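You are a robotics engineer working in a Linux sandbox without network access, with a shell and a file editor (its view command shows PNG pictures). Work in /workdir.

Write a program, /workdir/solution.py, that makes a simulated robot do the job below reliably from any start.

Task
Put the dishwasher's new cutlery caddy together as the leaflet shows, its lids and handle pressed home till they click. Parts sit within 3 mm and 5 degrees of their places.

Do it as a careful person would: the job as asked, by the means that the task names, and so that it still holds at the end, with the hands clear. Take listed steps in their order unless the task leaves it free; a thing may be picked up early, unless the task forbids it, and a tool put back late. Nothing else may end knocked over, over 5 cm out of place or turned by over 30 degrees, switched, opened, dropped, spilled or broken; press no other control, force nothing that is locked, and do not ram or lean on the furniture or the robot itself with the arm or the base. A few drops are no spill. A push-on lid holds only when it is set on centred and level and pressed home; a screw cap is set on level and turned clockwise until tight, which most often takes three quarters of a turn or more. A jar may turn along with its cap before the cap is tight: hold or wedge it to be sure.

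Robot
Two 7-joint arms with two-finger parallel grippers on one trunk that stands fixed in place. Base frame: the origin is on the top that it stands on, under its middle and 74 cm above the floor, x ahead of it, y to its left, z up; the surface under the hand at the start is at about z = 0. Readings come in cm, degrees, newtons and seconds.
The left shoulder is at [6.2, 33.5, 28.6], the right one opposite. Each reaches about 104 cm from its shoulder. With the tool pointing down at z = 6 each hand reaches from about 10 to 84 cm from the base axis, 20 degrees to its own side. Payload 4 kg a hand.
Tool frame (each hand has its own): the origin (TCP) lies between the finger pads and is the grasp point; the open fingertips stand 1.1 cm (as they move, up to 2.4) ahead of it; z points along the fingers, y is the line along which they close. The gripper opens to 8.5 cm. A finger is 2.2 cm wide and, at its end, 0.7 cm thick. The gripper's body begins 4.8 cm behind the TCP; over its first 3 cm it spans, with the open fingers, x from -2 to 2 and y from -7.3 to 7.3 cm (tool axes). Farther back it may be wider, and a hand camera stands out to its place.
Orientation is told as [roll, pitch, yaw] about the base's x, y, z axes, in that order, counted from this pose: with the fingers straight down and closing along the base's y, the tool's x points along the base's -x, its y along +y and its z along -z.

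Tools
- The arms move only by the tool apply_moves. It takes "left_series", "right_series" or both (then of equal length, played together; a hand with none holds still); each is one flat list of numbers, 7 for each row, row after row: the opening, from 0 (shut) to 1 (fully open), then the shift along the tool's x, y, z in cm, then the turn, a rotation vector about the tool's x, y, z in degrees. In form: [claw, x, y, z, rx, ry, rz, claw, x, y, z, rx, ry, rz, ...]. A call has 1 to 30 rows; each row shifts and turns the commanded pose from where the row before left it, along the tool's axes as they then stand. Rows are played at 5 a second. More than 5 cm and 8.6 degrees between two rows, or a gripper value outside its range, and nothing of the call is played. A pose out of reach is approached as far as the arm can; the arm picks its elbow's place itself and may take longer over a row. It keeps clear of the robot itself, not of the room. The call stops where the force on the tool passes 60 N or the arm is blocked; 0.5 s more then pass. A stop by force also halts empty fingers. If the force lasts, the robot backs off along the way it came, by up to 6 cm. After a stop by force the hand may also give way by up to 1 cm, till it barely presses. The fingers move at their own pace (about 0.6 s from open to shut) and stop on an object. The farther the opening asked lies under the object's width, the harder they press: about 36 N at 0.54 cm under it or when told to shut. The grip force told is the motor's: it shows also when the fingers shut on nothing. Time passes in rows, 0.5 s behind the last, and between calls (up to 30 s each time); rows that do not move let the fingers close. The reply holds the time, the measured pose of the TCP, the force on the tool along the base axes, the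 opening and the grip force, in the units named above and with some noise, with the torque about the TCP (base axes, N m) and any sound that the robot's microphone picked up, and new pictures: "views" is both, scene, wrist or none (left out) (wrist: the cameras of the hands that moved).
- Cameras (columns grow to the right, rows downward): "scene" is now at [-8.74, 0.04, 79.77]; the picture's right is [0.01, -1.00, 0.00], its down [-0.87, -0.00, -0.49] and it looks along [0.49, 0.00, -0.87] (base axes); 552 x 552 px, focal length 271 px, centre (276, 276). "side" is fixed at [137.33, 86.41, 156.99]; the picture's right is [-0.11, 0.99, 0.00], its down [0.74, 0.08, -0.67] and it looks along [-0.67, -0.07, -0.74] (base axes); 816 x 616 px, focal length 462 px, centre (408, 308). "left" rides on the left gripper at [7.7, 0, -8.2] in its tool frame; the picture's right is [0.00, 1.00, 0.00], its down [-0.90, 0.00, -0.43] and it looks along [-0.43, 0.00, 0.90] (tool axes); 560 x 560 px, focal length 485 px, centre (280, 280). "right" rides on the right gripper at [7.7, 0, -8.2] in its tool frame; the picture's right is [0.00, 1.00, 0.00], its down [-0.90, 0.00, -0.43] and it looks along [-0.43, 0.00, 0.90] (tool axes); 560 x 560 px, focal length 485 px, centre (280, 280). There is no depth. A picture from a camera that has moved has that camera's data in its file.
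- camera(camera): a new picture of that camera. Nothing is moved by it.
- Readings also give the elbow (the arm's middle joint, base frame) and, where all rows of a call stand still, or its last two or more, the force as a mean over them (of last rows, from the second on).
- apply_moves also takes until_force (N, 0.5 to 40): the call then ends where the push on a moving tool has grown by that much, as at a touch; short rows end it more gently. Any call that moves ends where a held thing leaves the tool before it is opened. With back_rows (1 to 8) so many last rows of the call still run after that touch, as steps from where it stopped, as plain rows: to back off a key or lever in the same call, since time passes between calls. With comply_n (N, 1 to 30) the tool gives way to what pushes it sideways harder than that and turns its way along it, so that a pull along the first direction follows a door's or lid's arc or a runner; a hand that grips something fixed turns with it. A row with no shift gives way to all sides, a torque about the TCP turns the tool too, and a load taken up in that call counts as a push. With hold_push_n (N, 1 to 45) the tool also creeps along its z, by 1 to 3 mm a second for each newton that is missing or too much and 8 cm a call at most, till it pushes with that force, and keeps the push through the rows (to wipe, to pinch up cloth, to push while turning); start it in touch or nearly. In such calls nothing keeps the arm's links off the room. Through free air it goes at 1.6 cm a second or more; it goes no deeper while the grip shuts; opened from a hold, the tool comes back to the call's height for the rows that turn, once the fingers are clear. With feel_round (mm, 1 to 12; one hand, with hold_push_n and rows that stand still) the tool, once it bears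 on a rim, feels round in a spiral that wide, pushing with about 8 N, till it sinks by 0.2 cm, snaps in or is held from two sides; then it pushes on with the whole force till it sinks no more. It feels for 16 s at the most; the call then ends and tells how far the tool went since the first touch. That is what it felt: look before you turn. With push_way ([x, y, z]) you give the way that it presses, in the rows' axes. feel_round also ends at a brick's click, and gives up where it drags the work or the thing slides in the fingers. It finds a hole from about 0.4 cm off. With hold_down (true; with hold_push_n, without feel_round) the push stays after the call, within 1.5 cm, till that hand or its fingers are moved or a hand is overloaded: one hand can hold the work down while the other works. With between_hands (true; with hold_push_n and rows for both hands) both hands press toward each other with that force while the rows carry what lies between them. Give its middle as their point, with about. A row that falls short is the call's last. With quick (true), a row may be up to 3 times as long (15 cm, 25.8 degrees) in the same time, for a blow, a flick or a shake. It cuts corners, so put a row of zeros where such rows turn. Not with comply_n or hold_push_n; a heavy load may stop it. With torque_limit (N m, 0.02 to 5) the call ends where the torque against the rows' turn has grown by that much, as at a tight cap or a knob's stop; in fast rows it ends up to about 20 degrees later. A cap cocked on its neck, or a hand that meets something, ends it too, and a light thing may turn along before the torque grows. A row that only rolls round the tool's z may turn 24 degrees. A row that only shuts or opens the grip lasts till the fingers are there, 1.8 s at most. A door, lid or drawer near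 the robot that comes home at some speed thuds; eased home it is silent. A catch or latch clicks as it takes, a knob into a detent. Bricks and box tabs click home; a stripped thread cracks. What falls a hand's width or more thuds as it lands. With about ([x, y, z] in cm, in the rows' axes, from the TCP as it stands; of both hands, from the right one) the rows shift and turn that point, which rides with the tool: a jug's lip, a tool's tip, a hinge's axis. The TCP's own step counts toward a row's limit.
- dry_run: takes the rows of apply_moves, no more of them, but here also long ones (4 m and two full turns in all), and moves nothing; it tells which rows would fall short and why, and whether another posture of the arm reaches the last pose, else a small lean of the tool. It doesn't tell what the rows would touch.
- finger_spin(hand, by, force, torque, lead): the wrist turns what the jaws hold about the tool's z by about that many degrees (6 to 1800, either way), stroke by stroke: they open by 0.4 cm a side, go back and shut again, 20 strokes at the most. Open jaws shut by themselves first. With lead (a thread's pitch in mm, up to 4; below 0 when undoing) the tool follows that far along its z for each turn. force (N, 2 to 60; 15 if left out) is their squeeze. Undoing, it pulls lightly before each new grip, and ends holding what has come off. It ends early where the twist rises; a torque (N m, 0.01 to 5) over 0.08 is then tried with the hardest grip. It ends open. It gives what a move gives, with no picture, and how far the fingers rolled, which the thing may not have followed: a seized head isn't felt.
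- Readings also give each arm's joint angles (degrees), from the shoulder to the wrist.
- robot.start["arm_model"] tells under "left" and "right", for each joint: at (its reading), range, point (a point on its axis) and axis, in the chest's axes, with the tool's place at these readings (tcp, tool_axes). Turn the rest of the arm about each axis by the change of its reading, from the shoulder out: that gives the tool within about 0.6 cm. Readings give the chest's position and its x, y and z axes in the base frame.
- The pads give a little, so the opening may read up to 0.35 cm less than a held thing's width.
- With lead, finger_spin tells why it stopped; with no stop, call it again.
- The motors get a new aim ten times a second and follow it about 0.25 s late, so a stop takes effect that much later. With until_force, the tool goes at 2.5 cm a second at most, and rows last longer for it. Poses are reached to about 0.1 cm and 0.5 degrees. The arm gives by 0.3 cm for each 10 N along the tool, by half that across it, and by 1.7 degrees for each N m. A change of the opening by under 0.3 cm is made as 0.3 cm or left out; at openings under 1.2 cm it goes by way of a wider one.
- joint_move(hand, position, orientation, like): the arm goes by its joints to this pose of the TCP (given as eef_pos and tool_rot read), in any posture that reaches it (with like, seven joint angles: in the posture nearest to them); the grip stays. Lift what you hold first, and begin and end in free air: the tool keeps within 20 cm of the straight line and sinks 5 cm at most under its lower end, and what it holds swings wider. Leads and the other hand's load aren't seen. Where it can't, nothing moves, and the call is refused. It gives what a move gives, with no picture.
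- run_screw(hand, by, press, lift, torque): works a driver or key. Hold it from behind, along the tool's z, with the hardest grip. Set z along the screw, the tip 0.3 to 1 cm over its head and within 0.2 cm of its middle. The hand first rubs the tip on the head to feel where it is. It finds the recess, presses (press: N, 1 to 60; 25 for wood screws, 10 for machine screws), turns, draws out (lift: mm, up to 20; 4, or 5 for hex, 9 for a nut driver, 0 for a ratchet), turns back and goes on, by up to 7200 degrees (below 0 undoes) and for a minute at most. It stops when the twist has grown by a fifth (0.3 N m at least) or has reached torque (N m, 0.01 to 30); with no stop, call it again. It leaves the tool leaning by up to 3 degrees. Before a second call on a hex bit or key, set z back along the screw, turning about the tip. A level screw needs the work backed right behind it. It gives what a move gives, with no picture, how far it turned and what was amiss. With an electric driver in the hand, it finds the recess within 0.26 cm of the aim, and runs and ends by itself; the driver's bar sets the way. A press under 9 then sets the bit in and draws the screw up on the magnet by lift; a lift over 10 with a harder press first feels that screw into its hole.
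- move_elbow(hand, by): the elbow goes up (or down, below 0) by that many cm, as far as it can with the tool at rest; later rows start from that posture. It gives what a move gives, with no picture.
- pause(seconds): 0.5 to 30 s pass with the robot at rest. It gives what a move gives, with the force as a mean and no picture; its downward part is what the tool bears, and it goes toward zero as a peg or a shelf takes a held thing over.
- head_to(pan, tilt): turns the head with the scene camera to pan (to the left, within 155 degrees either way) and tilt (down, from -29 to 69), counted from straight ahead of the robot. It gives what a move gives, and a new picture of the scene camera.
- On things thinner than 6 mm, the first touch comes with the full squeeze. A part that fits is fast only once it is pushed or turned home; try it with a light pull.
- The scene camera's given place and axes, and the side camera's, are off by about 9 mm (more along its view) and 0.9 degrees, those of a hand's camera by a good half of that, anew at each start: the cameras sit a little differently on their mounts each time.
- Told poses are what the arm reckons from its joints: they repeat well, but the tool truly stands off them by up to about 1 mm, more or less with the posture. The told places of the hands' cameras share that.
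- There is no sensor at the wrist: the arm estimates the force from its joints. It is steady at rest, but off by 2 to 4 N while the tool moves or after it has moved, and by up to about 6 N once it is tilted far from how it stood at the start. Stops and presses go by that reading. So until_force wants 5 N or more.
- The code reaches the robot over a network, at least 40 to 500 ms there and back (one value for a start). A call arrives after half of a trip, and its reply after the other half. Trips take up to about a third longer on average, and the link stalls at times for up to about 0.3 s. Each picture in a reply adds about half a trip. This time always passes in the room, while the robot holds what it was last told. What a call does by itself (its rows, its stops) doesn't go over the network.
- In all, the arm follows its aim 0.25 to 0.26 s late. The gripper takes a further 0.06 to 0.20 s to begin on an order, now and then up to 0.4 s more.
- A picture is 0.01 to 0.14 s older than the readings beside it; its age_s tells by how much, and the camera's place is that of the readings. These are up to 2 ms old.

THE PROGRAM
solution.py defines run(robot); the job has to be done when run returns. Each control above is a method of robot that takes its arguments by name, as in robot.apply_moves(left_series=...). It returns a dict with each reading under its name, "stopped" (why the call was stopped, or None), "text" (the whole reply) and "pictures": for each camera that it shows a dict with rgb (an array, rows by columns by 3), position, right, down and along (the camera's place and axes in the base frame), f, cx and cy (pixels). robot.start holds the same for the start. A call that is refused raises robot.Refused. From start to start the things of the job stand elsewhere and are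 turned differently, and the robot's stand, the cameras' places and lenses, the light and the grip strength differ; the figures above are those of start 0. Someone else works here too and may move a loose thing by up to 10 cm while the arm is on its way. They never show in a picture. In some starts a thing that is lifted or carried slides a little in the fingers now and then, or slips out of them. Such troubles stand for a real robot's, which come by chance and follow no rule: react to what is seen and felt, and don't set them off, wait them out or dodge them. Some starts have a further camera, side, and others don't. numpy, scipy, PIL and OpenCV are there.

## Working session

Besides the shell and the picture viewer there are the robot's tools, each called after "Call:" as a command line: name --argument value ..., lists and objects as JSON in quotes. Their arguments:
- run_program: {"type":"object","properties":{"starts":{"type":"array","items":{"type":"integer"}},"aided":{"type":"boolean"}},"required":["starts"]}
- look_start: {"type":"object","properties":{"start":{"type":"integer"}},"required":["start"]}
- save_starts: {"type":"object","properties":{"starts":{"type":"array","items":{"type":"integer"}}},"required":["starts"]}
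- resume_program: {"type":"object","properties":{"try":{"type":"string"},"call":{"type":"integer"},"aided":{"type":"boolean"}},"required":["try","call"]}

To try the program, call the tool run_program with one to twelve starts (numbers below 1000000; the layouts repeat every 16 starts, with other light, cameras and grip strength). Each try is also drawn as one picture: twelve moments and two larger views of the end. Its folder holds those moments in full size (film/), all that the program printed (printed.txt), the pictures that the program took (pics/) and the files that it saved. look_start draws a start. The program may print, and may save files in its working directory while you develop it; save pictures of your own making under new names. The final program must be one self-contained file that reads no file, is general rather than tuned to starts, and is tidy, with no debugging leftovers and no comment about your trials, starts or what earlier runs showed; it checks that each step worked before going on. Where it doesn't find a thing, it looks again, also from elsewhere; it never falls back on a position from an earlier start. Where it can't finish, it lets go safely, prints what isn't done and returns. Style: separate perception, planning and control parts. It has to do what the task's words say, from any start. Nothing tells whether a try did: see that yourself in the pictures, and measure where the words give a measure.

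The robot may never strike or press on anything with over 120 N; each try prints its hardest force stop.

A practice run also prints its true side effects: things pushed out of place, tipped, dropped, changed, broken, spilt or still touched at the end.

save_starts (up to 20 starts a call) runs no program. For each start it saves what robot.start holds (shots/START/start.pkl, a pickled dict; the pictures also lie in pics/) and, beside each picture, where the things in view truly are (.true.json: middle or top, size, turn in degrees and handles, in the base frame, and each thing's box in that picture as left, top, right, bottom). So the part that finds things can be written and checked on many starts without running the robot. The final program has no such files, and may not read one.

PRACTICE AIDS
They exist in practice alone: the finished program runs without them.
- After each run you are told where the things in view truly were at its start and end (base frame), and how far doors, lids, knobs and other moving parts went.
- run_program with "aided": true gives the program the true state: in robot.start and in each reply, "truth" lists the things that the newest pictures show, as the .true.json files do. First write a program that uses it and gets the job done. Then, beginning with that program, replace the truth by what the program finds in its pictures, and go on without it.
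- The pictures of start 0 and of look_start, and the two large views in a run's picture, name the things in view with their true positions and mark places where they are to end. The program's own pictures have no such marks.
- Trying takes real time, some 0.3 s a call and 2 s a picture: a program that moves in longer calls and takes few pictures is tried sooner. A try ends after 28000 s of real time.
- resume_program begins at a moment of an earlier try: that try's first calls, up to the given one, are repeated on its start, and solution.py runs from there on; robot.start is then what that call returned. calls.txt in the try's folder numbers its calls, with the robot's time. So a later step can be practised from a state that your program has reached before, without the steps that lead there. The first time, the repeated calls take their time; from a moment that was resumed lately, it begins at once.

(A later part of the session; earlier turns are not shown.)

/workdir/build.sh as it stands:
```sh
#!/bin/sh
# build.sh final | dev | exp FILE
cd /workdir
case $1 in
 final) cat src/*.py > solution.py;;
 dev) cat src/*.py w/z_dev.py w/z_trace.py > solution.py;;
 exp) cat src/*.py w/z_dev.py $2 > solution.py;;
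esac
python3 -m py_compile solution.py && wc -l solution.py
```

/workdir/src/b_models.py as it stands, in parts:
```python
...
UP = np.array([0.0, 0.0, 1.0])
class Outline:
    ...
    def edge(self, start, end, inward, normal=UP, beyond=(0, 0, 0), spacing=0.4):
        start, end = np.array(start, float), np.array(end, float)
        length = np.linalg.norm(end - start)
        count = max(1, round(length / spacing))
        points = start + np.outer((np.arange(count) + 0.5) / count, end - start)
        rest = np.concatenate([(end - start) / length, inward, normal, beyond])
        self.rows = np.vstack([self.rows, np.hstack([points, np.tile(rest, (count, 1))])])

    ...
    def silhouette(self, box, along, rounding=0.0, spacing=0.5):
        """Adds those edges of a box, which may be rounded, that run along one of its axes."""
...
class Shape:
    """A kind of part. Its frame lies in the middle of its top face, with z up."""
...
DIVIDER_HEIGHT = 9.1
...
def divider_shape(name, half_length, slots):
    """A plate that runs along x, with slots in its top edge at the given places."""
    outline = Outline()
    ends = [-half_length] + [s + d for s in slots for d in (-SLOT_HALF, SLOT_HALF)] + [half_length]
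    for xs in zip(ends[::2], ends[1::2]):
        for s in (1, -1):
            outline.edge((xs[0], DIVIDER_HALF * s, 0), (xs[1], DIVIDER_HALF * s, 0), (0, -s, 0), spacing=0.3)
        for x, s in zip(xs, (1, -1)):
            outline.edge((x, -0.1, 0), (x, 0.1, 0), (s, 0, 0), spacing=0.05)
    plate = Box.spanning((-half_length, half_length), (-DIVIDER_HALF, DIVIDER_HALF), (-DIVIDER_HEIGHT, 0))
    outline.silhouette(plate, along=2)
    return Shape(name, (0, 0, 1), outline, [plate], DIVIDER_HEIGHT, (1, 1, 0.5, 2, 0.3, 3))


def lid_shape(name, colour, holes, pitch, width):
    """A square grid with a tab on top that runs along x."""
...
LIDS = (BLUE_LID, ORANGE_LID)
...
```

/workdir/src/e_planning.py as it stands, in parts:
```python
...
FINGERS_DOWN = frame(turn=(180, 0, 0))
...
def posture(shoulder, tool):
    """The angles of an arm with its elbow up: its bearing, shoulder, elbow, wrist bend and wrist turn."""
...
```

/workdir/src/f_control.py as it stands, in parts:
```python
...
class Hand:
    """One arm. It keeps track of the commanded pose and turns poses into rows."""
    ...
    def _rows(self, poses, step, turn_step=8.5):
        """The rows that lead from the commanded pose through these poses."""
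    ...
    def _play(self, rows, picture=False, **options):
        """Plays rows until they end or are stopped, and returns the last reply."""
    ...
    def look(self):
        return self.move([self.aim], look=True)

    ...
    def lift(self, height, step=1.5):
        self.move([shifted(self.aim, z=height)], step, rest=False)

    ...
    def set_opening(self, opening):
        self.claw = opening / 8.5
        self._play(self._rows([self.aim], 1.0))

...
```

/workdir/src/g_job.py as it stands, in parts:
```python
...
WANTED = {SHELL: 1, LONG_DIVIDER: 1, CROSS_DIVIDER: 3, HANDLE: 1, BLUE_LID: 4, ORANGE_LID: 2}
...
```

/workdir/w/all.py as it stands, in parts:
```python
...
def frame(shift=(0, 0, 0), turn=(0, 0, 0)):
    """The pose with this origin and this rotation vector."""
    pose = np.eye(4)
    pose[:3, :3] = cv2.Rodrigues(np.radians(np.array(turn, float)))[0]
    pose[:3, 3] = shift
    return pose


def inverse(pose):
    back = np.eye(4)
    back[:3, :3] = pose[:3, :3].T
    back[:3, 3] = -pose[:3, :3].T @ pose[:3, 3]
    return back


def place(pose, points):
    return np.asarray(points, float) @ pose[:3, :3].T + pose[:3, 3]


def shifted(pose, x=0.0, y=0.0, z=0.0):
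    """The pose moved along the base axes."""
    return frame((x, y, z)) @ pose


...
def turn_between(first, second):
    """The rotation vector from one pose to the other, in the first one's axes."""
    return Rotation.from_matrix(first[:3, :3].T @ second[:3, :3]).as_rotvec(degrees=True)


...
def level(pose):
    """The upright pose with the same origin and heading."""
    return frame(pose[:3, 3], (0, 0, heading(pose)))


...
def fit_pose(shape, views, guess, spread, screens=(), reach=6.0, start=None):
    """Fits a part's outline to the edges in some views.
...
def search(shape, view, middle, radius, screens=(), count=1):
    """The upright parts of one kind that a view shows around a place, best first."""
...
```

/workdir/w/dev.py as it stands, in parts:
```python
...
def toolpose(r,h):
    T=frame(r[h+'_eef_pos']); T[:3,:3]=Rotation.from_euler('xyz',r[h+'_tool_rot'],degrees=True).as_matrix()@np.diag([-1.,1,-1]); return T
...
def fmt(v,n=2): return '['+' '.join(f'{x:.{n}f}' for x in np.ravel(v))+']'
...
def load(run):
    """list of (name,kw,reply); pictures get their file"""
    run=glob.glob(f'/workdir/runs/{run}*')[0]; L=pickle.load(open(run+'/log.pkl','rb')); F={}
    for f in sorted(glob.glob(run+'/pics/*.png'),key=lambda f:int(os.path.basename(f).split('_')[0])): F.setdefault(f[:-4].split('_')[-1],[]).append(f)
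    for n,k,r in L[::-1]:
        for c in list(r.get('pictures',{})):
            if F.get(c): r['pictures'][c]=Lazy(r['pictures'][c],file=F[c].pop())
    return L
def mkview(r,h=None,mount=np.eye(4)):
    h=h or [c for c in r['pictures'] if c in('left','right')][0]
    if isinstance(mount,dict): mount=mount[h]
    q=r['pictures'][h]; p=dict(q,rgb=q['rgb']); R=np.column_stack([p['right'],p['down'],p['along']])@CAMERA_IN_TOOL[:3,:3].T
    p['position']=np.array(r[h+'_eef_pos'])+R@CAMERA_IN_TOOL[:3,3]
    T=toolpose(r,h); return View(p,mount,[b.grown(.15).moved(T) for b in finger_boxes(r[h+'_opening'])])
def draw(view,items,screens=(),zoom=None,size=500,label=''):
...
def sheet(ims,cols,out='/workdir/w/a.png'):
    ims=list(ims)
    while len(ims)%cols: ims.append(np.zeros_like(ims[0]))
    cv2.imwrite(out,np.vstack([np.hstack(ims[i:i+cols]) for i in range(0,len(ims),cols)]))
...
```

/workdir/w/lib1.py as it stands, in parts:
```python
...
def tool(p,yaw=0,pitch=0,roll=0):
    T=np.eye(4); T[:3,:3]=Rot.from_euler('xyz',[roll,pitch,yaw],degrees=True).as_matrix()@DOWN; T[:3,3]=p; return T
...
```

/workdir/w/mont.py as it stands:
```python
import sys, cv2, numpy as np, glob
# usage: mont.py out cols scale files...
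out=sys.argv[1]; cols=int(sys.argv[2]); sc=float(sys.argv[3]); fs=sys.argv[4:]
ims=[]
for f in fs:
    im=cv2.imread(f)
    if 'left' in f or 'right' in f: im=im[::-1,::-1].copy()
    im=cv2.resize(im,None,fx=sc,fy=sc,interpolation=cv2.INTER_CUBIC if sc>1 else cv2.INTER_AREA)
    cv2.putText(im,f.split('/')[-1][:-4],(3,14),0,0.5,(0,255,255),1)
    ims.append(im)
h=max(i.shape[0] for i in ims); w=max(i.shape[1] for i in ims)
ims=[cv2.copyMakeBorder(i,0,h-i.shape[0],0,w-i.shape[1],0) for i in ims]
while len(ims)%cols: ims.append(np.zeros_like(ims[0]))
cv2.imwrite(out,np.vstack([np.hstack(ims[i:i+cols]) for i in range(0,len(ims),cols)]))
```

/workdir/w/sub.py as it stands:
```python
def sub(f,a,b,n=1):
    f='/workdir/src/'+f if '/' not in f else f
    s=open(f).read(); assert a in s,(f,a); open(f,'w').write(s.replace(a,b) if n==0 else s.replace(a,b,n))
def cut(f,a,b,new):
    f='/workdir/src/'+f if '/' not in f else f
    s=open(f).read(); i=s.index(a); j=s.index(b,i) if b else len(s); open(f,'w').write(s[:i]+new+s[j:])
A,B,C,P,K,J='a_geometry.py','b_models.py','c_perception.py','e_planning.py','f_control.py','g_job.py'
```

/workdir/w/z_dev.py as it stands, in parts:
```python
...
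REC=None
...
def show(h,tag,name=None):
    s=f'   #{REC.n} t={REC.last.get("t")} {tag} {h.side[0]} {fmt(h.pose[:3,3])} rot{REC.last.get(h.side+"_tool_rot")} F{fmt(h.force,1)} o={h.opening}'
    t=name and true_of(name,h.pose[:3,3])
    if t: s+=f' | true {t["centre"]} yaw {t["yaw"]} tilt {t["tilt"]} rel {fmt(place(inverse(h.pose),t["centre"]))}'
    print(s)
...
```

```bash
cd /workdir; for s in 2 4 5 7; do echo "--- $s"; grep -v "^  File\|^    [a-z~]\|^     *[~^]" runs/012_start$s/trace.txt | cut -c1-200 | (head -45); done
```

```text
--- 2
      #3 refine long divider 0.66/121 at[41.23 17.65 11.43] h179.9 t0.2
      #3 refine cross divider 0.69/118 at[35.21 16.65 9.17] h-0.0 t0.6
      #3 refine cross divider 0.79/84 at[30.01 11.65 9.84] h89.7 t0.3
      #3 refine handle 0.63/170 at[21.62 30.44 9.83] h89.9 t1.4
      #3 refine blue lid 0.98/226 at[40.86 39.43 0.57] h-0.1 t0.1
      #3 refine blue lid 0.99/230 at[32.83 30.24 0.48] h22.5 t0.2
      #3 refine blue lid 0.99/230 at[31.57 43.88 0.47] h77.8 t0.8
      #3 refine blue lid 0.97/219 at[16.71 42.60 0.25] h7.9 t9.3
      #3 refine orange lid 0.60/286 at[33.45 13.23 2.85] h88.6 t18.1
      #5 refine shell 0.96/414 at[35.80 4.96 9.23] h179.8 t0.2
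      #5 refine long divider 0.86/89 at[20.24 -14.14 8.86] h-0.2 t0.5
      #5 refine cross divider 0.94/98 at[26.25 -14.20 8.78] h-0.1 t2.2
      #5 refine handle 0.72/161 at[31.13 7.42 11.90] h89.9 t0.1
      #5 refine handle 0.77/153 at[31.14 3.15 10.66] h89.8 t0.2
      #5 refine orange lid 0.99/290 at[22.47 7.50 0.39] h-0.2 t0.8
      #5 refine orange lid 0.97/283 at[16.90 -7.12 0.20] h53.8 t8.5
      #8 refine long divider 0.74/187 at[38.14 -22.77 9.84] h90.2 t2.2
      #8 refine cross divider 0.81/118 at[26.95 -32.51 9.94] h0.3 t1.7
      #8 refine cross divider 0.88/104 at[26.87 -23.45 9.57] h0.2 t0.9
      #8 refine handle 0.87/123 at[45.68 -20.72 10.23] h90.1 t0.3
      #10 refine long divider 0.80/208 at[37.98 -22.55 9.84] h90.1 t1.8
      #10 refine long divider 0.65/172 at[37.97 -16.66 9.84] h90.2 t1.1
      #12 refine long divider 0.90/212 at[37.95 -22.62 9.85] h90.2 t1.5
      #12 refine long divider 0.63/212 at[37.96 -28.52 9.70] h90.3 t0.4
      #15 refine shell 0.97/414 at[36.15 5.04 9.22] h-0.1 t0.2
      #17 refine shell 0.98/414 at[35.83 4.84 9.27] h-0.1 t0.2
      #19 refine shell 0.97/414 at[35.61 5.22 9.36] h-0.1 t0.2
      #21 refine shell 0.96/414 at[35.97 5.22 9.25] h-0.1 t0.2
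      #23 refine shell 0.96/413 at[35.92 5.06 9.22] h-0.1 t0.1
   mount [-0.04 0.19 -1.01 0.07 -0.12 -0.09] shell [36.01 4.99 10.26 0.00 0.00 -0.05] misfit 0.38 5
      #26 refine shell 0.95/414 at[36.26 5.41 10.41] h0.2 t0.2
      #28 refine shell 0.95/414 at[35.77 5.41 10.48] h0.3 t0.2
      #30 refine shell 0.97/414 at[35.53 5.05 10.52] h0.2 t0.2
      #32 refine shell 0.93/414 at[35.73 4.59 10.49] h0.2 t0.2
      #34 refine shell 0.93/400 at[36.24 4.54 10.39] h0.2 t0.2
   mount [0.44 -0.21 0.05 0.18 -0.07 0.12] shell [35.99 4.98 10.33 0.00 0.00 0.09] misfit 0.32 5
== long divider [0.00 0.00 -0.05] # 34 t 104.2
      #36 refine long divider 0.80/212 at[37.65 -23.08 9.80] h90.1 t1.8
      #37 fit long divider 0.82/352 d[0.05 0.01 0.07 -0.35 -0.05 0.03] at[37.65 -23.03 9.87]
   #39 t=114.2 lower(4.40,8) free r [37.67 -22.98 8.92] rot[0.0, -0.1, -89.6] F[1.2 -2.6 2.1] o=2.15
   #39 t=114.2 centre err[0.02 0.04] rot[-0.0 -0.1 -0.3] r [37.67 -22.98 8.92] rot[0.0, -0.1, -89.6] F[1.2 -2.6 2.1] o=2.15
   #40 t=115.4 opening(0.0) r [37.83 -22.98 8.90] rot[0.5, -0.1, -89.7] F[3.2 -1.9 0.5] o=0.4
   #41 t=116.5 lift(4.0) r [37.65 -23.00 12.88] rot[0.1, -0.1, -89.6] F[-0.3 -1.5 -1.6] o=0.4 | true [37.7, -23.0, 9.3] yaw -90.0 tilt 0 rel [0.01 0.04 3.58]
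      grip [-0.05 0.00 -0.97 -0.00 0.10 0.00] [-31.4, 41.6, -74.1, 121.0, 49.5, 57.3, 20.3]
      #43 fit shell 0.96/188 d[-0.04 -0.00 -0.01 -0.02 0.00 0.01] at[35.95 4.98 10.32]
--- 4
      #3 refine cross divider 0.69/113 at[6.69 28.61 9.87] h13.4 t0.2
      #3 refine cross divider 0.62/118 at[31.91 28.74 9.54] h94.8 t2.9
      #3 refine handle 0.65/176 at[38.99 26.58 10.35] h90.1 t1.8
      #3 refine handle 0.61/176 at[39.27 23.22 9.38] h90.1 t2.3
      #3 refine blue lid 0.99/226 at[35.50 23.95 1.63] h0.2 t0.2
      #3 refine blue lid 0.99/226 at[34.88 31.87 1.65] h97.2 t1.4
      #3 refine blue lid 0.99/230 at[27.14 40.46 1.67] h113.9 t0.1
      #3 refine blue lid 0.98/225 at[15.23 41.65 1.46] h123.0 t9.6
      #5 refine shell 0.95/316 at[31.41 -0.28 10.36] h0.2 t0.4
      #5 refine orange lid 0.99/288 at[17.74 5.00 1.55] h2.7 t0.6
      #8 refine long divider 0.93/212 at[32.69 -28.06 9.50] h89.9 t0.2
      #8 refine long divider 0.88/166 at[32.70 -22.19 9.57] h89.9 t1.6
      #8 refine cross divider 0.92/118 at[21.46 -37.77 9.33] h-0.1 t1.8
      #8 refine cross divider 0.97/118 at[21.46 -28.72 9.30] h-0.0 t1.5
      #8 refine handle 0.80/157 at[39.86 -26.45 11.51] h89.8 t0.5
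      #10 refine cross divider 0.92/118 at[21.51 -19.27 9.42] h-0.1 t1.6
      #10 refine orange lid 0.68/242 at[8.06 -17.73 -0.01] h103.9 t0.5
      #18 refine orange lid 0.98/285 at[8.03 -16.95 0.14] h103.9 t0.6
      #21 refine shell 0.98/414 at[31.41 -0.05 10.33] h0.2 t0.3
      #23 refine shell 0.94/414 at[31.15 -0.51 10.27] h0.3 t0.3
      #25 refine shell 0.97/414 at[30.63 -0.47 10.22] h0.3 t0.2
      #27 refine shell 0.97/414 at[30.36 -0.02 10.27] h0.3 t0.3
      #29 refine shell 0.97/404 at[30.63 0.40 10.35] h0.2 t0.2
   mount [-0.34 0.29 0.04 0.17 -0.26 0.10] shell [30.89 -0.04 10.31 0.00 0.00 0.09] misfit 0.28 5
   !! 30 114.0 None {'left hand out of reach, approached as far as the arm can': 'row 24 (row 24: joint 1 at its end (1 is at the shoulder); short by 2.5 cm and 7.0 degrees)'}
Traceback (most recent call last):
<run_path>.Trouble: the left arm did not get to its goal (out of reach)
--- 5
      #3 refine cross divider 0.71/118 at[36.30 16.88 9.01] h-0.5 t1.8
      #3 refine cross divider 0.80/91 at[31.00 11.52 8.81] h89.9 t1.3
      #3 refine blue lid 0.98/226 at[41.91 39.86 0.96] h-0.2 t1.0
      #3 refine blue lid 0.98/230 at[41.90 29.35 0.89] h-0.1 t1.0
      #3 refine blue lid 0.95/208 at[39.49 47.44 0.83] h2.3 t12.6
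      #3 refine blue lid 0.96/224 at[27.02 46.69 0.74] h112.8 t12.8
      #3 refine orange lid 0.69/287 at[23.13 11.40 0.57] h71.8 t1.2
      #5 refine shell 0.97/414 at[36.86 5.17 9.57] h179.9 t0.6
      #5 refine cross divider 0.84/112 at[27.34 -14.05 8.94] h-0.4 t2.1
      #5 refine handle 0.72/160 at[32.10 7.58 12.14] h89.9 t0.2
      #5 refine handle 0.73/155 at[32.12 3.20 11.75] h89.9 t1.1
      #5 refine orange lid 0.99/285 at[23.05 10.60 0.58] h71.8 t1.1
      #5 refine orange lid 0.99/214 at[13.92 -11.04 -0.39] h20.9 t1.0
      #8 refine long divider 0.94/177 at[37.48 -22.51 11.03] h90.1 t2.4
      #8 refine long divider 0.62/212 at[37.50 -28.37 10.92] h90.1 t1.7
      #8 refine cross divider 0.93/118 at[26.28 -32.22 10.94] h0.0 t1.9
      #8 refine cross divider 0.85/96 at[26.22 -22.58 8.97] h0.1 t0.4
      #8 refine cross divider 0.99/60 at[26.27 -13.39 10.43] h0.2 t0.2
      #8 refine handle 0.88/118 at[45.03 -20.45 11.41] h90.1 t1.1
      #11 refine shell 0.47/414 at[35.60 4.89 10.49] h-0.2 t0.8
      #13 refine shell 0.53/413 at[36.41 5.30 9.71] h-0.3 t0.2
      #15 refine shell 0.55/414 at[35.06 6.18 8.62] h-0.3 t0.7
      #17 refine shell 0.95/414 at[36.66 5.87 9.77] h-0.4 t0.8
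      #19 refine shell 0.97/414 at[36.82 4.86 9.52] h-0.2 t0.6
   mount [0.34 -0.51 -0.20 0.50 0.55 0.01] shell [35.87 5.23 9.66 0.00 0.00 -0.18] misfit 0.43 2
      #22 refine shell 0.62/414 at[34.86 4.13 8.61] h-0.3 t1.2
      #24 refine shell 0.66/414 at[35.15 4.07 10.17] h0.2 t1.4
      #26 refine shell 0.64/414 at[35.89 4.91 10.24] h-0.4 t1.7
      #28 refine shell 0.68/414 at[36.42 5.32 10.23] h-0.0 t0.5
      #30 refine shell 0.63/409 at[36.32 5.81 10.36] h-0.1 t0.6
Traceback (most recent call last):
IndexError: list index out of range
--- 7
      #3 refine cross divider 0.77/118 at[35.59 15.67 9.41] h0.0 t0.4
      #3 refine cross divider 0.74/117 at[35.72 11.10 8.93] h-0.2 t0.3
      #3 refine blue lid 0.99/230 at[38.07 28.34 2.05] h138.2 t0.9
      #3 refine blue lid 0.98/226 at[32.16 39.07 1.84] h0.0 t0.3
      #3 refine blue lid 0.98/220 at[22.01 44.40 1.62] h49.9 t0.7
      #3 refine blue lid 0.98/220 at[41.09 41.29 1.79] h135.5 t1.0
      #5 refine shell 0.97/414 at[35.97 4.66 10.73] h0.0 t0.9
      #5 refine shell 0.64/410 at[35.98 1.32 10.81] h0.0 t0.9
      #5 refine long divider 0.68/166 at[46.35 4.55 9.77] h90.4 t0.0
      #5 refine long divider 0.66/177 at[45.76 10.07 11.06] h90.4 t0.4
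      #5 refine cross divider 0.62/101 at[25.91 -12.97 9.78] h0.0 t0.3
      #5 refine handle 0.71/84 at[43.93 5.33 9.95] h90.3 t0.0
      #5 refine orange lid 0.99/286 at[21.23 9.93 1.82] h58.0 t0.8
      #5 refine orange lid 0.99/288 at[24.85 -9.06 2.10] h70.9 t1.4
      #8 refine long divider 0.96/184 at[38.55 -22.93 9.99] h89.9 t2.3
      #8 refine long divider 0.66/212 at[38.56 -28.80 9.86] h89.8 t1.9
      #8 refine cross divider 0.96/118 at[27.32 -32.60 9.87] h-0.1 t1.8
      #8 refine cross divider 0.91/109 at[27.36 -23.61 10.01] h-0.1 t1.4
      #8 refine cross divider 0.91/82 at[27.39 -14.08 9.93] h0.0 t0.2
      #8 refine handle 0.82/120 at[45.83 -20.94 11.18] h89.8 t0.3
      #11 refine shell 0.97/414 at[35.88 5.23 10.69] h-0.0 t0.9
      #13 refine shell 0.96/414 at[36.26 5.27 10.63] h-0.2 t0.9
      #15 refine shell 0.96/414 at[36.42 4.86 10.53] h-0.4 t0.9
      #17 refine shell 0.95/414 at[36.10 4.64 10.60] h-0.2 t0.9
      #19 refine shell 0.96/414 at[35.82 4.79 10.67] h-0.0 t1.0
   mount [-0.17 -0.20 0.43 -0.69 0.64 0.10] shell [36.00 5.00 10.27 0.00 0.00 -0.07] misfit 0.38 5
   !! 20 81.1 None {'left hand out of reach, approached as far as the arm can': 'row 23 (row 23: joint 1 at its end (1 is at the shoulder); short by 2.4 cm and 7.0 degrees)'}
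Traceback (most recent call last):
<run_path>.Trouble: the left arm did not get to its goal (out of reach)
```

```bash
cd /workdir; sed -n 120,128p runs/012_start0/calls.txt | cut -c1-200; cat > w/e1.py <<'EOF'
def experiment(robot):
    h=Hand(robot,'left'); h.claw=0
    show(h,'start','blue lid')
    for f in (10,15,20,25,30,35,40):
        r=h._play(h._rows([shifted(h.aim,z=-2.0)],0.1),until_force=f)
        show(h,f'press {f}','blue lid'); print(r['text'][:300].replace('\n',' | ') if f==10 else r['stopped'])
        if r.get('heard'): break
    h.set_opening(2.0); h.lift(1); h.set_opening(0) if 0 else None
    h.lift(6); h.claw=1; h.look()
    show(h,'end','blue lid'); print([t for t in REC.truth if 'lid' in t['name']])
EOF
./build.sh exp w/e1.py
```

```text
120 233.0 s apply_moves
121 233.9 s apply_moves
122 235.5 s apply_moves
123 236.4 s apply_moves
124 238.4 s apply_moves
125 240.1 s apply_moves
126 241.5 s apply_moves
127 242.9 s apply_moves
128 244.4 s apply_moves
1113 solution.py
```

Call:
resume_program --try "012_start0" --call 124 --aided true

```text
start 0: the program ran to its end; ended at 251 s after 7 calls; force stops 0; side effects: none; picture: runs/013_start0/film.png
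truly, at the start (base frame, cm): long divider middle [37.8, -28.0, 5.3], turned -90.0 degrees; cross divider middle [26.5, -28.8, 5.3], turned -90.0 degrees; cross divider middle [26.5, -19.3, 5.3], turned -90.0 degrees; cross divider middle [26.5, -37.8, 5.3], turned -90.0 degrees; blue grid lid middle [31.2, 39.0, 2.0], turned -116.0 degrees; blue grid lid middle [22.2, 38.3, 2.0], turned 87.0 degrees; blue grid lid middle [41.0, 34.5, 2.0], turned -90.0 degrees; blue grid lid middle [35.3, 25.0, 2.0], turned 65.0 degrees; orange grid lid middle [20.4, 9.7, 2.0], turned -73.0 degrees; orange grid lid middle [22.3, -10.5, 2.0], turned 41.0 degrees; caddy handle middle [45.0, -26.0, 5.9], turned -90.0 degrees; caddy leaflet middle [59.5, 0.0, 13.3], turned -90.0 degrees; cutlery caddy shell middle [36.0, 0.0, 5.6], turned -90.0 degrees; brown parts board middle [33.5, 0.0, 1.5], turned -90.0 degrees
truly, at the end (base frame, cm): long divider middle [35.9, -0.1, 5.7], turned -90.0 degrees; cross divider middle [35.9, 5.8, 5.7], turned -90.0 degrees; cross divider middle [35.9, -0.1, 5.7], turned -90.0 degrees; cross divider middle [35.8, -6.0, 5.7], turned -90.0 degrees; blue grid lid middle [31.2, 39.0, 2.0], turned -116.0 degrees; blue grid lid middle [22.2, 38.3, 2.0], turned 87.0 degrees; blue grid lid middle [41.0, 34.5, 2.0], turned -90.0 degrees; blue grid lid middle [38.8, -3.0, 10.9], turned 90.0 degrees; orange grid lid middle [20.4, 9.7, 2.0], turned -73.0 degrees; orange grid lid middle [22.3, -10.5, 2.0], turned 41.0 degrees; caddy handle middle [45.0, -26.0, 5.9], turned -90.0 degrees; cutlery caddy shell middle [35.9, -0.1, 5.6], turned -90.0 degrees; brown parts board middle [33.5, 0.0, 1.5], turned -90.0 degrees; caddy leaflet middle [59.5, 0.0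, 13.3], turned -90.0 degrees; teal t-shirt middle [31.1, -56.7, 3.2], its own corners (two of the hem, then the upper outer ends) [[31.5, -64.6, 0.1], [30.7, -57.4, 0.1], [40.9, -51.8, 0.1], [23.4, -62.2, 0.1]], the middle of its top edge [33.3, -48.3, 0.5], 21% lying open
calls 7 real 25 cpu 1
```

```bash
cd /workdir; cat runs/013_start0/trace.txt | cut -c1-420
```

```text
   #0 t=238.4 start l [38.91 -3.05 13.65] rot[0.0, 0.0, -179.7] F[-0.1 -1.9 1.4] o=0.48 | true [38.8, -3.0, 11.0] yaw 90.0 tilt 0 rel [-0.11 -0.05 2.65]
   #1 t=240.3 press 10 l [38.92 -3.07 13.65] rot[0.0, 0.0, -179.6] F[-0.2 -2.2 1.5] o=0.48 | true [38.8, -3.1, 11.0] yaw 90.0 tilt 0 rel [-0.12 0.03 2.65]
t: 240.3 | left_eef_pos: [38.92, -3.07, 13.65] | left_tool_rot: [0.0, 0.0, -179.6] | left_force: [-0.2, -2.2, 1.5] | left_ft_torque: [0.16, 0.13, 0.02] | left_opening: 0.48 | left_gripper_force: 33.3 | left_joint angles: [26.3, 39.2, -34.6, 91.6, 25.4, 57.2, -69.2] | left_elbow: [29.9, 21.9, 61.41] | right_eef_pos: [
   #2 t=243.0 press 15 l [38.93 -3.07 13.65] rot[0.0, 0.0, -179.7] F[-0.3 -2.4 2.1] o=0.48 | true [38.8, -3.1, 11.0] yaw 90.0 tilt 0 rel [-0.13 0.03 2.65]
stopped in row 11 (left hand): the force on the tool changed by as much as was asked; the commanded pose now lies on the row's line, as far along as the tool got
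   !! 3 246.1 stopped in row 13 (left hand): the force on the tool changed by as much as was asked; the commanded pose now lies on the row's line, as far along as the tool got {'heard': 'snap'}
   #3 t=246.1 press 20 l [38.92 -3.02 13.55] rot[0.1, 0.0, -179.7] F[0.5 -1.3 0.4] o=0.48 | true [38.8, -3.0, 10.9] yaw 90.0 tilt 0 rel [-0.12 -0.03 2.65]
stopped in row 13 (left hand): the force on the tool changed by as much as was asked; the commanded pose now lies on the row's line, as far along as the tool got
   #7 t=250.8 end l [38.88 -3.02 20.56] rot[0.1, 0.3, -179.7] F[-0.6 0.3 -0.1] o=8.47 | true [38.8, -3.0, 10.9] yaw 90.0 tilt 0 rel [-0.13 -0.04 9.66]
[{'name': 'blue grid lid', 'centre': [31.2, 39.0, 2.0], 'size': [5.8, 5.7, 2.3], 'yaw': -116.0, 'tilt': 0, 'foot_top_z': [0.8, 3.1]}, {'name': 'blue grid lid', 'centre': [22.2, 38.3, 2.0], 'size': [5.8, 5.7, 2.3], 'yaw': 87.0, 'tilt': 0, 'foot_top_z': [0.8, 3.1]}, {'name': 'blue grid lid', 'centre': [41.0, 34.5, 2.0], 'size': [5.8, 5.7, 2.3], 'yaw': -90.0, 'tilt': 0, 'foot_top_z': [0.8, 3.1]}, {'name': 'blue grid lid
```

```bash
cd /workdir
cat > w/t5.py <<'EOF'
exec(open('/workdir/w/dev.py').read())
for run in ('012_start4','012_start7'):
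  L=load(run); print(run, L[0][2]['left_joint angles'])
  sh=np.add(L[0][2]['chest position'],L[0][2]['arm_model']['left']['point'][1])
  for i,(n,k,r) in enumerate(L):
    if n=='apply_moves' and 'left_series' in k: print(i,r['left_eef_pos'],r['left_tool_rot'],r['left_joint angles'],fmt(posture(sh,toolpose(r,'left')),0))
EOF
python3 w/t5.py; ls shots 2>/dev/null | head -30; python3 - <<'EOF'
import glob,json
for s in sorted(glob.glob('/workdir/shots/*'),key=lambda x:int(x.split('/')[-1])):
    seen={}
    for f in glob.glob(s+'/pics/*.true.json'):
        d=json.load(open(f))
        for t in (d if isinstance(d,list) else d.get('things',[])):
            if not any(w in t['name'] for w in('divider','lid','caddy','board')): seen[t['name']]=(t.get('centre'),t.get('size'))
    print(s.split('/')[-1],seen)
EOF
```

```text
012_start4 [0.0, 14.7, -28.4, 93.8, 7.1, 73.4, 150.4]
3 [30.45, 36.66, 36.31] [0.0, 24.8, 61.3] [-30.9, 4.7, -4.9, 96.6, -13.9, 99.1, 144.9] [25 4 97 99 -144]
5 [28.78, 5.76, 36.26] [0.1, 25.1, -135.3] [-60.2, -42.8, -76.8, 88.0, -19.5, 89.5, -64.0] [-70 12 89 91 115]
6 [35.9, 63.53, 29.92] [-0.1, 0.2, 180.0] [-46.6, 16.9, -1.1, 87.8, 0.2, 75.0, 45.6] [45 16 88 75 -45]
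15 [23.02, 15.28, 36.29] [0.0, 24.9, 7.1] [-10.0, 7.1, -42.8, 95.9, -11.1, 97.9, 139.7] [-29 5 96 99 -144]
16 [35.92, 63.5, 29.92] [0.1, 0.0, -179.8] [-47.0, 17.1, -1.7, 87.6, 0.5, 75.4, 45.1] [45 17 88 75 -45]
21 [30.85, -1.68, 30.8] [-0.1, 20.1, -113.0] [-78.6, -49.7, -90.7, 74.7, -30.2, 99.0, -87.4] [-65 27 75 92 132]
23 [35.29, 0.13, 30.52] [-0.2, 5.1, -172.9] [-86.9, -30.7, -107.3, 85.8, -26.8, 80.5, -27.7] [-52 17 86 74 59]
25 [36.84, -7.52, 28.8] [-0.1, -10.0, 127.2] [-108.3, -42.7, -130.5, 58.1, -27.2, 100.1, 21.7] [-53 37 58 95 0]
27 [29.88, -3.93, 30.52] [-0.4, 4.9, 67.1] [-100.6, -19.9, -140.0, 86.7, -17.7, 76.4, 75.5] [-55 17 87 73 -58]
29 [32.89, -0.15, 30.83] [0.0, 19.7, 7.0] [-125.0, -27.8, -151.4, 75.6, -24.0, 96.2, 146.4] [-41 26 75 92 -132]
30 [35.76, 61.01, 30.93] [-0.3, 1.0, 173.5] [-175.1, -38.6, -87.9, 88.9, -39.5, 91.9, 92.5] [43 13 91 75 -50]
012_start7 [-22.9, 21.8, -47.4, 83.6, 16.1, 81.6, 155.3]
3 [30.53, 36.69, 36.33] [-0.1, 24.9, 61.4] [-52.8, 6.2, -29.4, 95.8, -12.3, 98.5, 141.9] [25 5 96 99 -144]
5 [33.17, 10.17, 36.3] [0.1, 24.9, 44.7] [-14.9, 16.2, -46.9, 87.9, -12.4, 87.3, 105.2] [-21 12 88 91 -114]
6 [35.75, 63.52, 29.96] [-0.2, -0.1, -179.8] [-54.1, 17.4, -11.3, 87.5, 3.7, 75.5, 42.2] [45 17 88 75 -45]
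11 [35.62, 3.22, 31.12] [0.0, 20.1, -103.8] [-86.8, -47.8, -92.2, 75.9, -28.0, 97.8, -88.5] [-56 26 76 92 132]
13 [39.73, 5.8, 30.87] [0.0, 5.0, -163.7] [-95.8, -28.8, -108.4, 86.7, -24.9, 79.8, -28.7] [-42 16 87 74 59]
15 [42.51, -1.53, 29.14] [-0.4, -10.0, 136.5] [-117.6, -41.1, -132.5, 59.6, -25.1, 99.1, 20.9] [-44 36 59 95 0]
17 [35.05, 0.86, 30.86] [-0.2, 4.6, 76.4] [-110.6, -18.7, -141.8, 87.2, -16.2, 76.7, 74.2] [-45 16 87 74 -58]
19 [37.42, 5.1, 31.14] [0.0, 19.9, 16.4] [-133.9, -27.0, -150.7, 76.4, -24.0, 96.5, 146.8] [-31 25 76 92 -132]
20 [35.94, 61.14, 31.39] [-0.4, 0.9, 173.5] [-175.4, -41.3, -84.1, 87.9, -42.2, 95.1, 94.8] [43 14 90 76 -49]
0
1
10
11
12
13
14
15
2
3
4
5
6
7
8
9
0 {}
1 {}
2 {}
3 {}
4 {}
5 {}
6 {}
7 {}
8 {}
9 {}
10 {}
11 {}
12 {}
13 {}
14 {}
15 {}
```

```bash
cd /workdir; sed -n 76,86p runs/012_start1/trace.txt | cut -c1-220; grep -v "^  File\|^    [a-z~]\|^     *[~^]" runs/012_start2/trace.txt | tail -8 | cut -c1-200; cat > w/t5.py <<'EOF'
exec(open('/workdir/w/dev.py').read())
L=load('012_start1'); st=pickle.load(open('runs/012_start1/state2.pkl','rb')); M=dict(left=st['mounts'][0],right=st['mounts'][1])
ims=[]
for i in (43,44,62,63,81,123):
    r=L[i][2]
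    if r.get('pictures'): ims.append(draw(mkview(r,mount=M),[],zoom='all',size=560,label=str(i)))
sheet(ims,2)
EOF
python3 w/t5.py
```

```text
== cross divider [0.00 5.90 -0.05] # 71 t 196.5
      #73 refine cross divider 0.88/118 at[26.51 -28.70 9.88] h0.1 t2.3
      #74 fit cross divider 0.81/236 d[0.26 0.03 0.60 0.16 -0.05 0.01] at[26.76 -28.64 10.48]
   #76 t=207.7 lower(4.40,8) free r [26.95 -28.71 9.59] rot[0.3, -11.8, -180.0] F[-0.6 -1.1 -1.0] o=2.22
   #77 t=209.2 centre err[0.01 -0.01] rot[-0.3 0.2 0.1] r [26.95 -28.64 9.60] rot[0.3, -11.8, -180.0] F[-0.5 -0.7 -1.2] o=2.22
   #78 t=210.8 opening(0.0) r [26.93 -28.76 9.60] rot[0.8, -11.7, 179.8] F[1.8 -5.5 -1.5] o=0.39
   #79 t=212.4 lift(4.0) r [26.92 -28.63 13.64] rot[0.0, -11.7, 180.0] F[0.8 -1.6 -1.9] o=0.39 | true [26.5, -28.6, 9.4] yaw -90.0 tilt 0 rel [0.45 -0.03 4.24]
      grip [-0.34 0.00 -0.83 -0.00 11.70 0.00] [5.3, 13.0, -4.2, 131.7, -1.4, 46.9, -8.4]
      #81 fit shell 0.95/240 d[-0.02 0.01 -0.04 -0.02 -0.01 -0.01] at[35.97 -0.05 10.29]
   #81 t=216.9 hover r [36.12 5.80 21.44] rot[0.0, -11.8, 180.0] F[-0.7 0.0 -1.7] o=0.39 | true [35.7, 5.8, 17.2] yaw -90.0 tilt 0 rel [0.46 0.00 4.24]
      grip [-0.34 0.00 -0.83 -0.00 11.70 0.00] [38.2, 35.7, -14.9, 76.3, -0.5, 76.4, -50.8]
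      #51 fit shell 0.95/414 d[0.04 0.01 0.01 -0.01 0.00 0.05] at[35.99 4.99 10.33]
      #51 fit long divider 0.95/212 d[0.01 0.01 -0.08 0.18 -0.01 0.25] at[35.98 5.00 10.19]
      fitted long divider [-0.01 0.01 -0.13 0.15 0.13 90.25]
== cross divider [0.00 0.00 -0.05] # 51 t 135.8
      #53 refine cross divider 0.79/118 at[26.46 -14.20 9.82] h-0.0 t0.5
Traceback (most recent call last):
<run_path>.Trouble: the cross divider is not where it was
```

View /workdir/w/a.png

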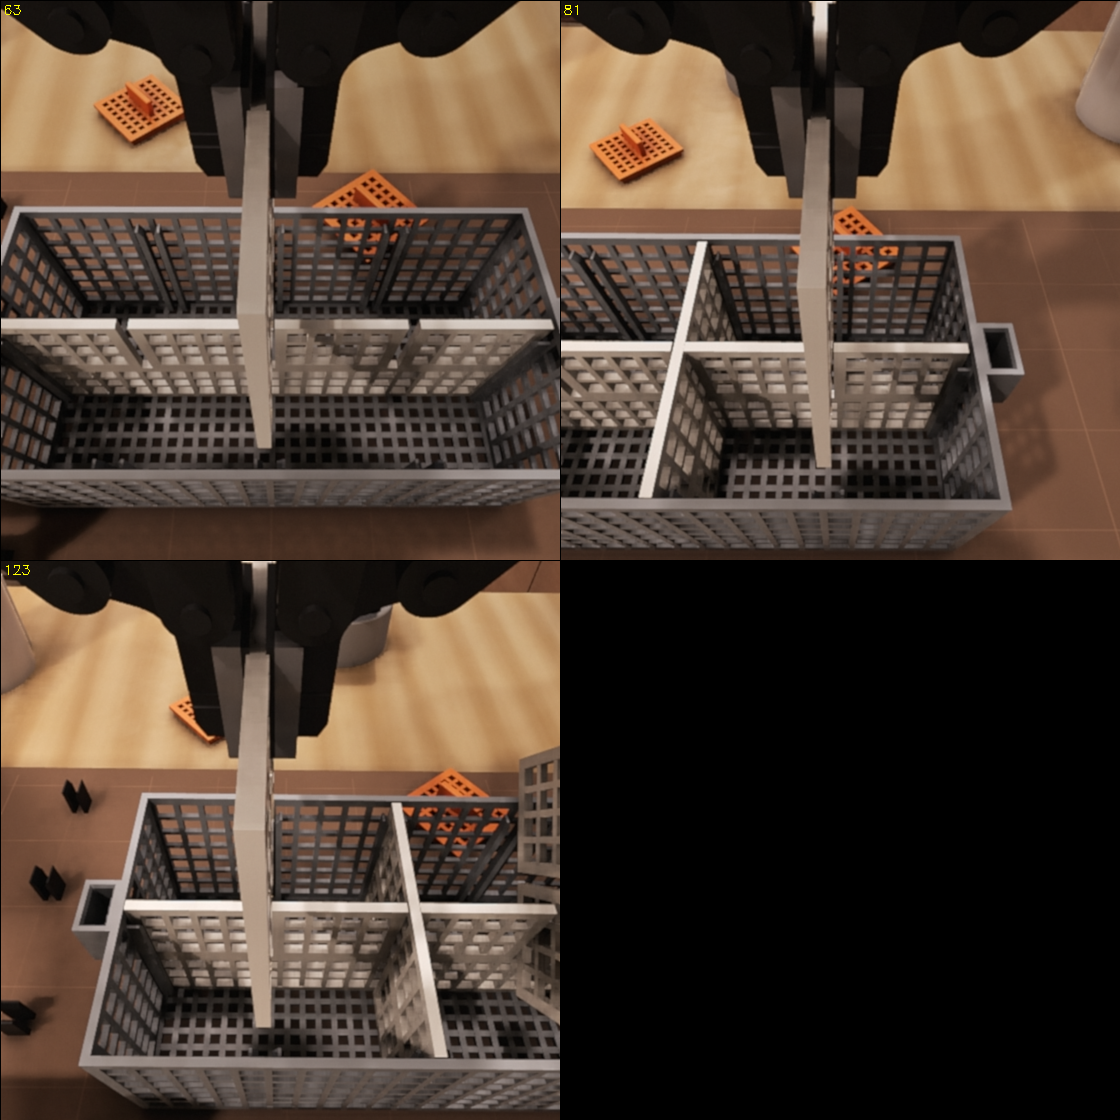

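```bash
cd /workdir; ls shots/0 shots/0/pics; python3 - <<'EOF'
import glob,json
for s in sorted(glob.glob('/workdir/shots/*'),key=lambda x:int(x.split('/')[-1])):
    seen={}
    for f in glob.glob(s+'/**/*.true.json',recursive=True):
        d=json.load(open(f))
        L=d if isinstance(d,list) else [v for v in d.values() if isinstance(v,list)][0]
        for t in L:
            if not any(w in t['name'] for w in('divider','grid lid','caddy handle','shell','board')): seen[t['name']]=(t.get('centre'),t.get('size'))
    print(s.split('/')[-1],seen)
EOF
```

```text
shots/0:
pics
start.pkl

shots/0/pics:
000_left.json
000_left.png
000_left.true.json
000_right.json
000_right.png
000_right.true.json
000_scene.json
000_scene.png
000_scene.true.json
000_side.json
000_side.png
000_side.true.json
0 {'caddy leaflet': ([59.5, 0.0, 13.3], [42.0, 19.3, 26.5])}
1 {'caddy leaflet': ([59.4, 1.0, 13.3], [42.0, 19.3, 26.5])}
2 {'caddy leaflet': ([60.4, 6.2, 13.3], [42.0, 19.3, 26.5])}
3 {'caddy leaflet': ([59.5, -10.0, 13.3], [42.0, 19.3, 26.5])}
4 {'caddy leaflet': ([54.5, 0.0, 13.3], [42.0, 19.3, 26.5])}
5 {'caddy leaflet': ([59.5, 5.0, 13.3], [42.0, 19.3, 26.5])}
6 {'caddy leaflet': ([60.2, -12.4, 13.3], [42.0, 19.3, 26.5])}
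7 {'caddy leaflet': ([59.5, 5.0, 13.3], [42.0, 19.3, 26.5])}
8 {'caddy leaflet': ([60.1, 8.1, 13.3], [42.0, 19.3, 26.5])}
9 {'caddy leaflet': ([60.0, -1.3, 13.3], [42.0, 19.3, 26.5])}
10 {'caddy leaflet': ([60.3, -9.7, 13.3], [42.0, 19.3, 26.5])}
11 {'caddy leaflet': ([59.5, -10.0, 13.3], [42.0, 19.3, 26.5])}
12 {'caddy leaflet': ([59.5, 0.0, 13.3], [42.0, 19.3, 26.5])}
13 {'caddy leaflet': ([59.5, -10.0, 13.3], [42.0, 19.3, 26.5])}
14 {'caddy leaflet': ([60.5, -0.9, 13.3], [42.0, 19.3, 26.5])}
15 {'caddy leaflet': ([59.9, -1.3, 13.3], [42.0, 19.3, 26.5])}
```

```bash
cd /workdir; ls shots/*/pics/*side.png | wc -l; python3 w/mont.py w/a.png 3 0.6 $(ls shots/*/pics/*side.png | head -6)
```

```text
16
```

View /workdir/w/a.png

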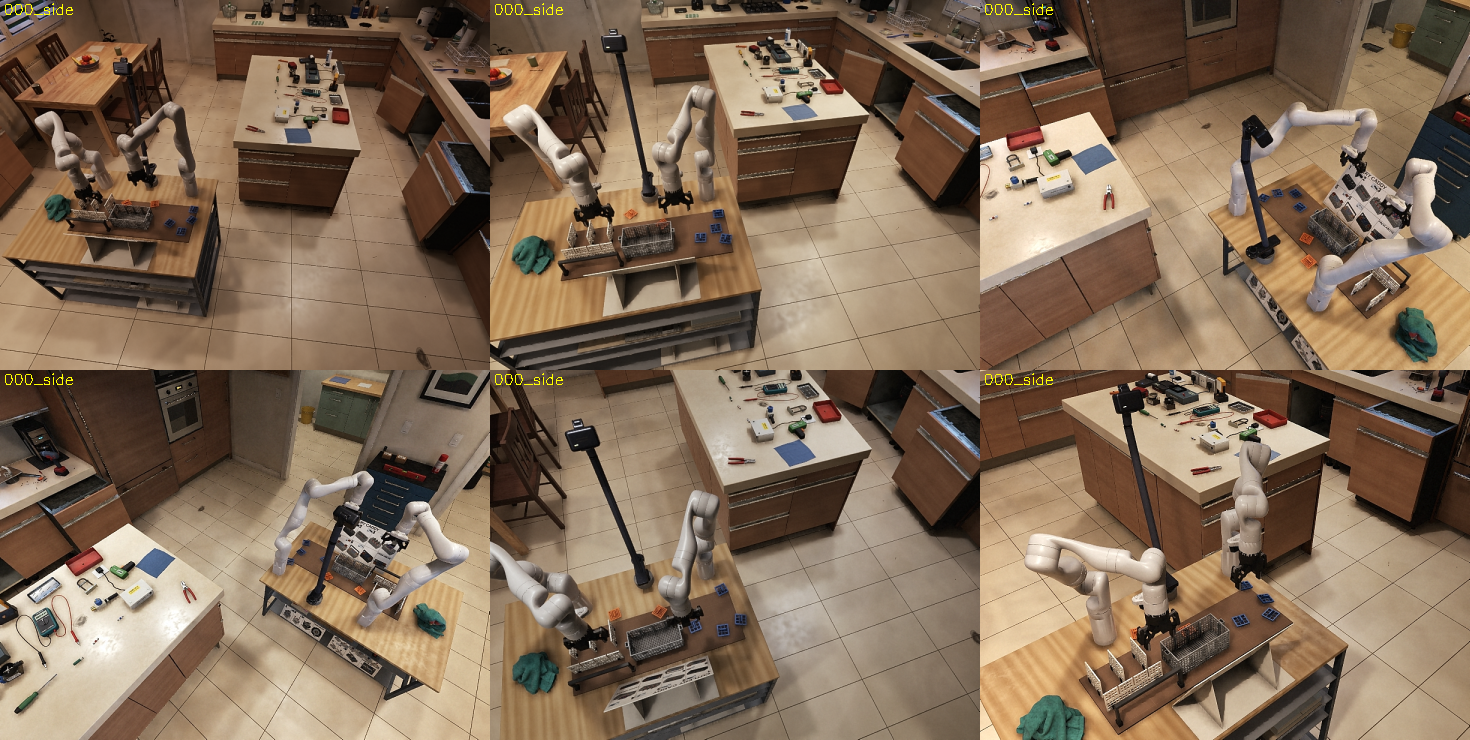

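```bash
cd /workdir; python3 - <<'EOF'
exec(open('w/sub.py').read())
sub(B,"""    outline.silhouette(plate, along=2)
    return Shape(name,""","""    outline.silhouette(plate, along=2)
    for s in (1, -1):
        foot = np.array([half_length * s, 0, -DIVIDER_HEIGHT])
        outline.edge(foot - (0, 0.1, 0), foot + (0, 0.1, 0), UP, normal=(s, 0, 0), beyond=-UP, spacing=0.03)
    return Shape(name,""")
EOF
cat > w/t5.py <<'EOF'
exec(open('/workdir/w/dev.py').read())
import re
def fit_held(shape, view, tool, grip, pivot=(0,0,0.6)):
    fits=[]
    for slide in np.arange(-0.6, 1.3, 0.2):
        pose=shifted(tool@grip,z=-slide)
        fits.append(fit_pose(shape,[view],pose,SP,reach=R))
    return fits
ims=[]
for run in ('012_start0','012_start1'):
    L=load(run); st=pickle.load(open(f'runs/{run}/state2.pkl','rb')); M=dict(left=st['mounts'][0],right=st['mounts'][1])
    T=open(f'runs/{run}/trace.txt').read().split('\n')
    for j,l in enumerate(T):
        if ' hover ' not in l: continue
        i=int(l.split()[0][1:]); r=L[i][2]; h='left' if ' hover l' in l else 'right'
        name=[x for x in T[:j] if x.startswith('==')][-1][3:].split(' [')[0]; shape={s.name:s for s in WANTED}[name]
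        prev=[x for x in T[:j] if x.startswith('      grip')][-1]
        g=np.array(re.search(r'\[(.*?)\]',prev).group(1).split(),float); grip=frame(g[:3],g[3:])@inverse(FINGERS_DOWN)
        v=mkview(r,mount=M); tool=toolpose(r,h)
        true=min((t for t in r['truth'] if name.split()[0] in t['name']),key=lambda t:np.linalg.norm(np.array(t['centre'])-tool[:3,3]))
        off=-shape.height/2 if shape not in LIDS else .35
        SP=(0.1,0.03,0.15,0.3,1,0.3); R=5
        fits=fit_held(shape,v,tool,grip); b=max(fits,key=lambda f:f.support)
        print(run,i,name,'true',true['centre'],'pred',fmt(place(tool@grip,(0,0,off))),'fit',fmt(place(b.pose,(0,0,off))),'tilt',fmt(turn_between(level(b.pose),b.pose)[:2]),b.points,fmt([f.support for f in fits]))
        if shape not in LIDS: ims.append(draw(v,[(shape,b.pose)],size=380,label=str(i)))
sheet(ims,4)
EOF
python3 w/t5.py
```

```text
012_start0 44 long divider true [36.0, -0.1, 17.9] pred [35.97 -0.08 17.80] fit [35.97 0.01 17.88] tilt [-0.31 -0.45] 50 [0.60 0.61 0.69 0.70 0.68 0.55 0.22 0.23 0.21 0.16]
012_start0 61 cross divider true [36.0, 0.1, 17.6] pred [35.98 0.05 17.81] fit [36.03 0.06 17.81] tilt [-0.39 0.21] 55 [0.45 0.89 0.89 0.89 0.87 0.87 0.83 0.80 0.58 0.45]
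012_start0 81 cross divider true [35.9, 5.9, 17.7] pred [35.94 5.91 17.74] fit [35.99 5.91 17.88] tilt [-0.45 0.45] 51 [0.49 0.83 0.82 0.82 0.82 0.81 0.59 0.48 0.48 0.48]
012_start0 101 cross divider true [35.9, -5.8, 17.5] pred [35.97 -5.81 17.73] fit [35.99 -5.81 17.56] tilt [-0.33 0.74] 53 [0.34 0.44 0.82 0.88 0.88 0.87 0.87 0.81 0.59 0.48]
012_start0 120 blue lid true [38.9, -3.0, 14.2] pred [38.88 -2.97 14.51] fit [39.02 -2.96 14.23] tilt [-0.06 0.39] 123 [0.08 0.08 0.67 0.67 0.67 0.71 0.71 0.71 0.07 0.13]
012_start0 147 blue lid true [38.9, 2.9, 14.4] pred [38.85 2.85 14.49] fit [39.02 2.85 14.51] tilt [-0.01 0.16] 123 [0.08 0.47 0.62 0.62 0.68 0.68 0.46 0.24 0.08 0.06]
012_start1 42 long divider true [35.9, 0.0, 17.9] pred [35.96 0.01 17.86] fit [35.93 0.11 17.98] tilt [-0.30 -0.32] 50 [0.73 0.74 0.76 0.88 0.86 0.82 0.55 0.37 0.39 0.40]
012_start1 63 cross divider true [35.8, -0.1, 17.4] pred [35.97 -0.11 17.69] fit [35.92 -0.09 17.49] tilt [-0.28 0.25] 55 [0.59 0.77 0.81 0.85 0.86 0.76 0.74 0.76 0.56 0.59]
012_start1 81 cross divider true [35.7, 5.8, 17.2] pred [35.95 5.80 17.77] fit [35.86 5.82 17.55] tilt [-0.28 1.05] 53 [0.54 0.51 0.56 0.81 0.80 0.81 0.74 0.72 0.58 0.43]
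012_start1 123 cross divider true [35.9, -6.0, 17.8] pred [35.92 -5.92 17.84] fit [35.95 -5.91 17.90] tilt [-0.11 0.40] 51 [0.46 0.73 0.83 0.82 0.78 0.67 0.53 0.54 0.47 0.48]
012_start1 147 blue lid true [39.3, -2.1, 14.6] pred [39.36 -2.18 14.58] fit [39.25 -2.18 14.17] tilt [-2.10 -0.56] 127 [0.08 0.30 0.48 0.70 0.70 0.70 0.48 0.49 0.48 0.17]
```

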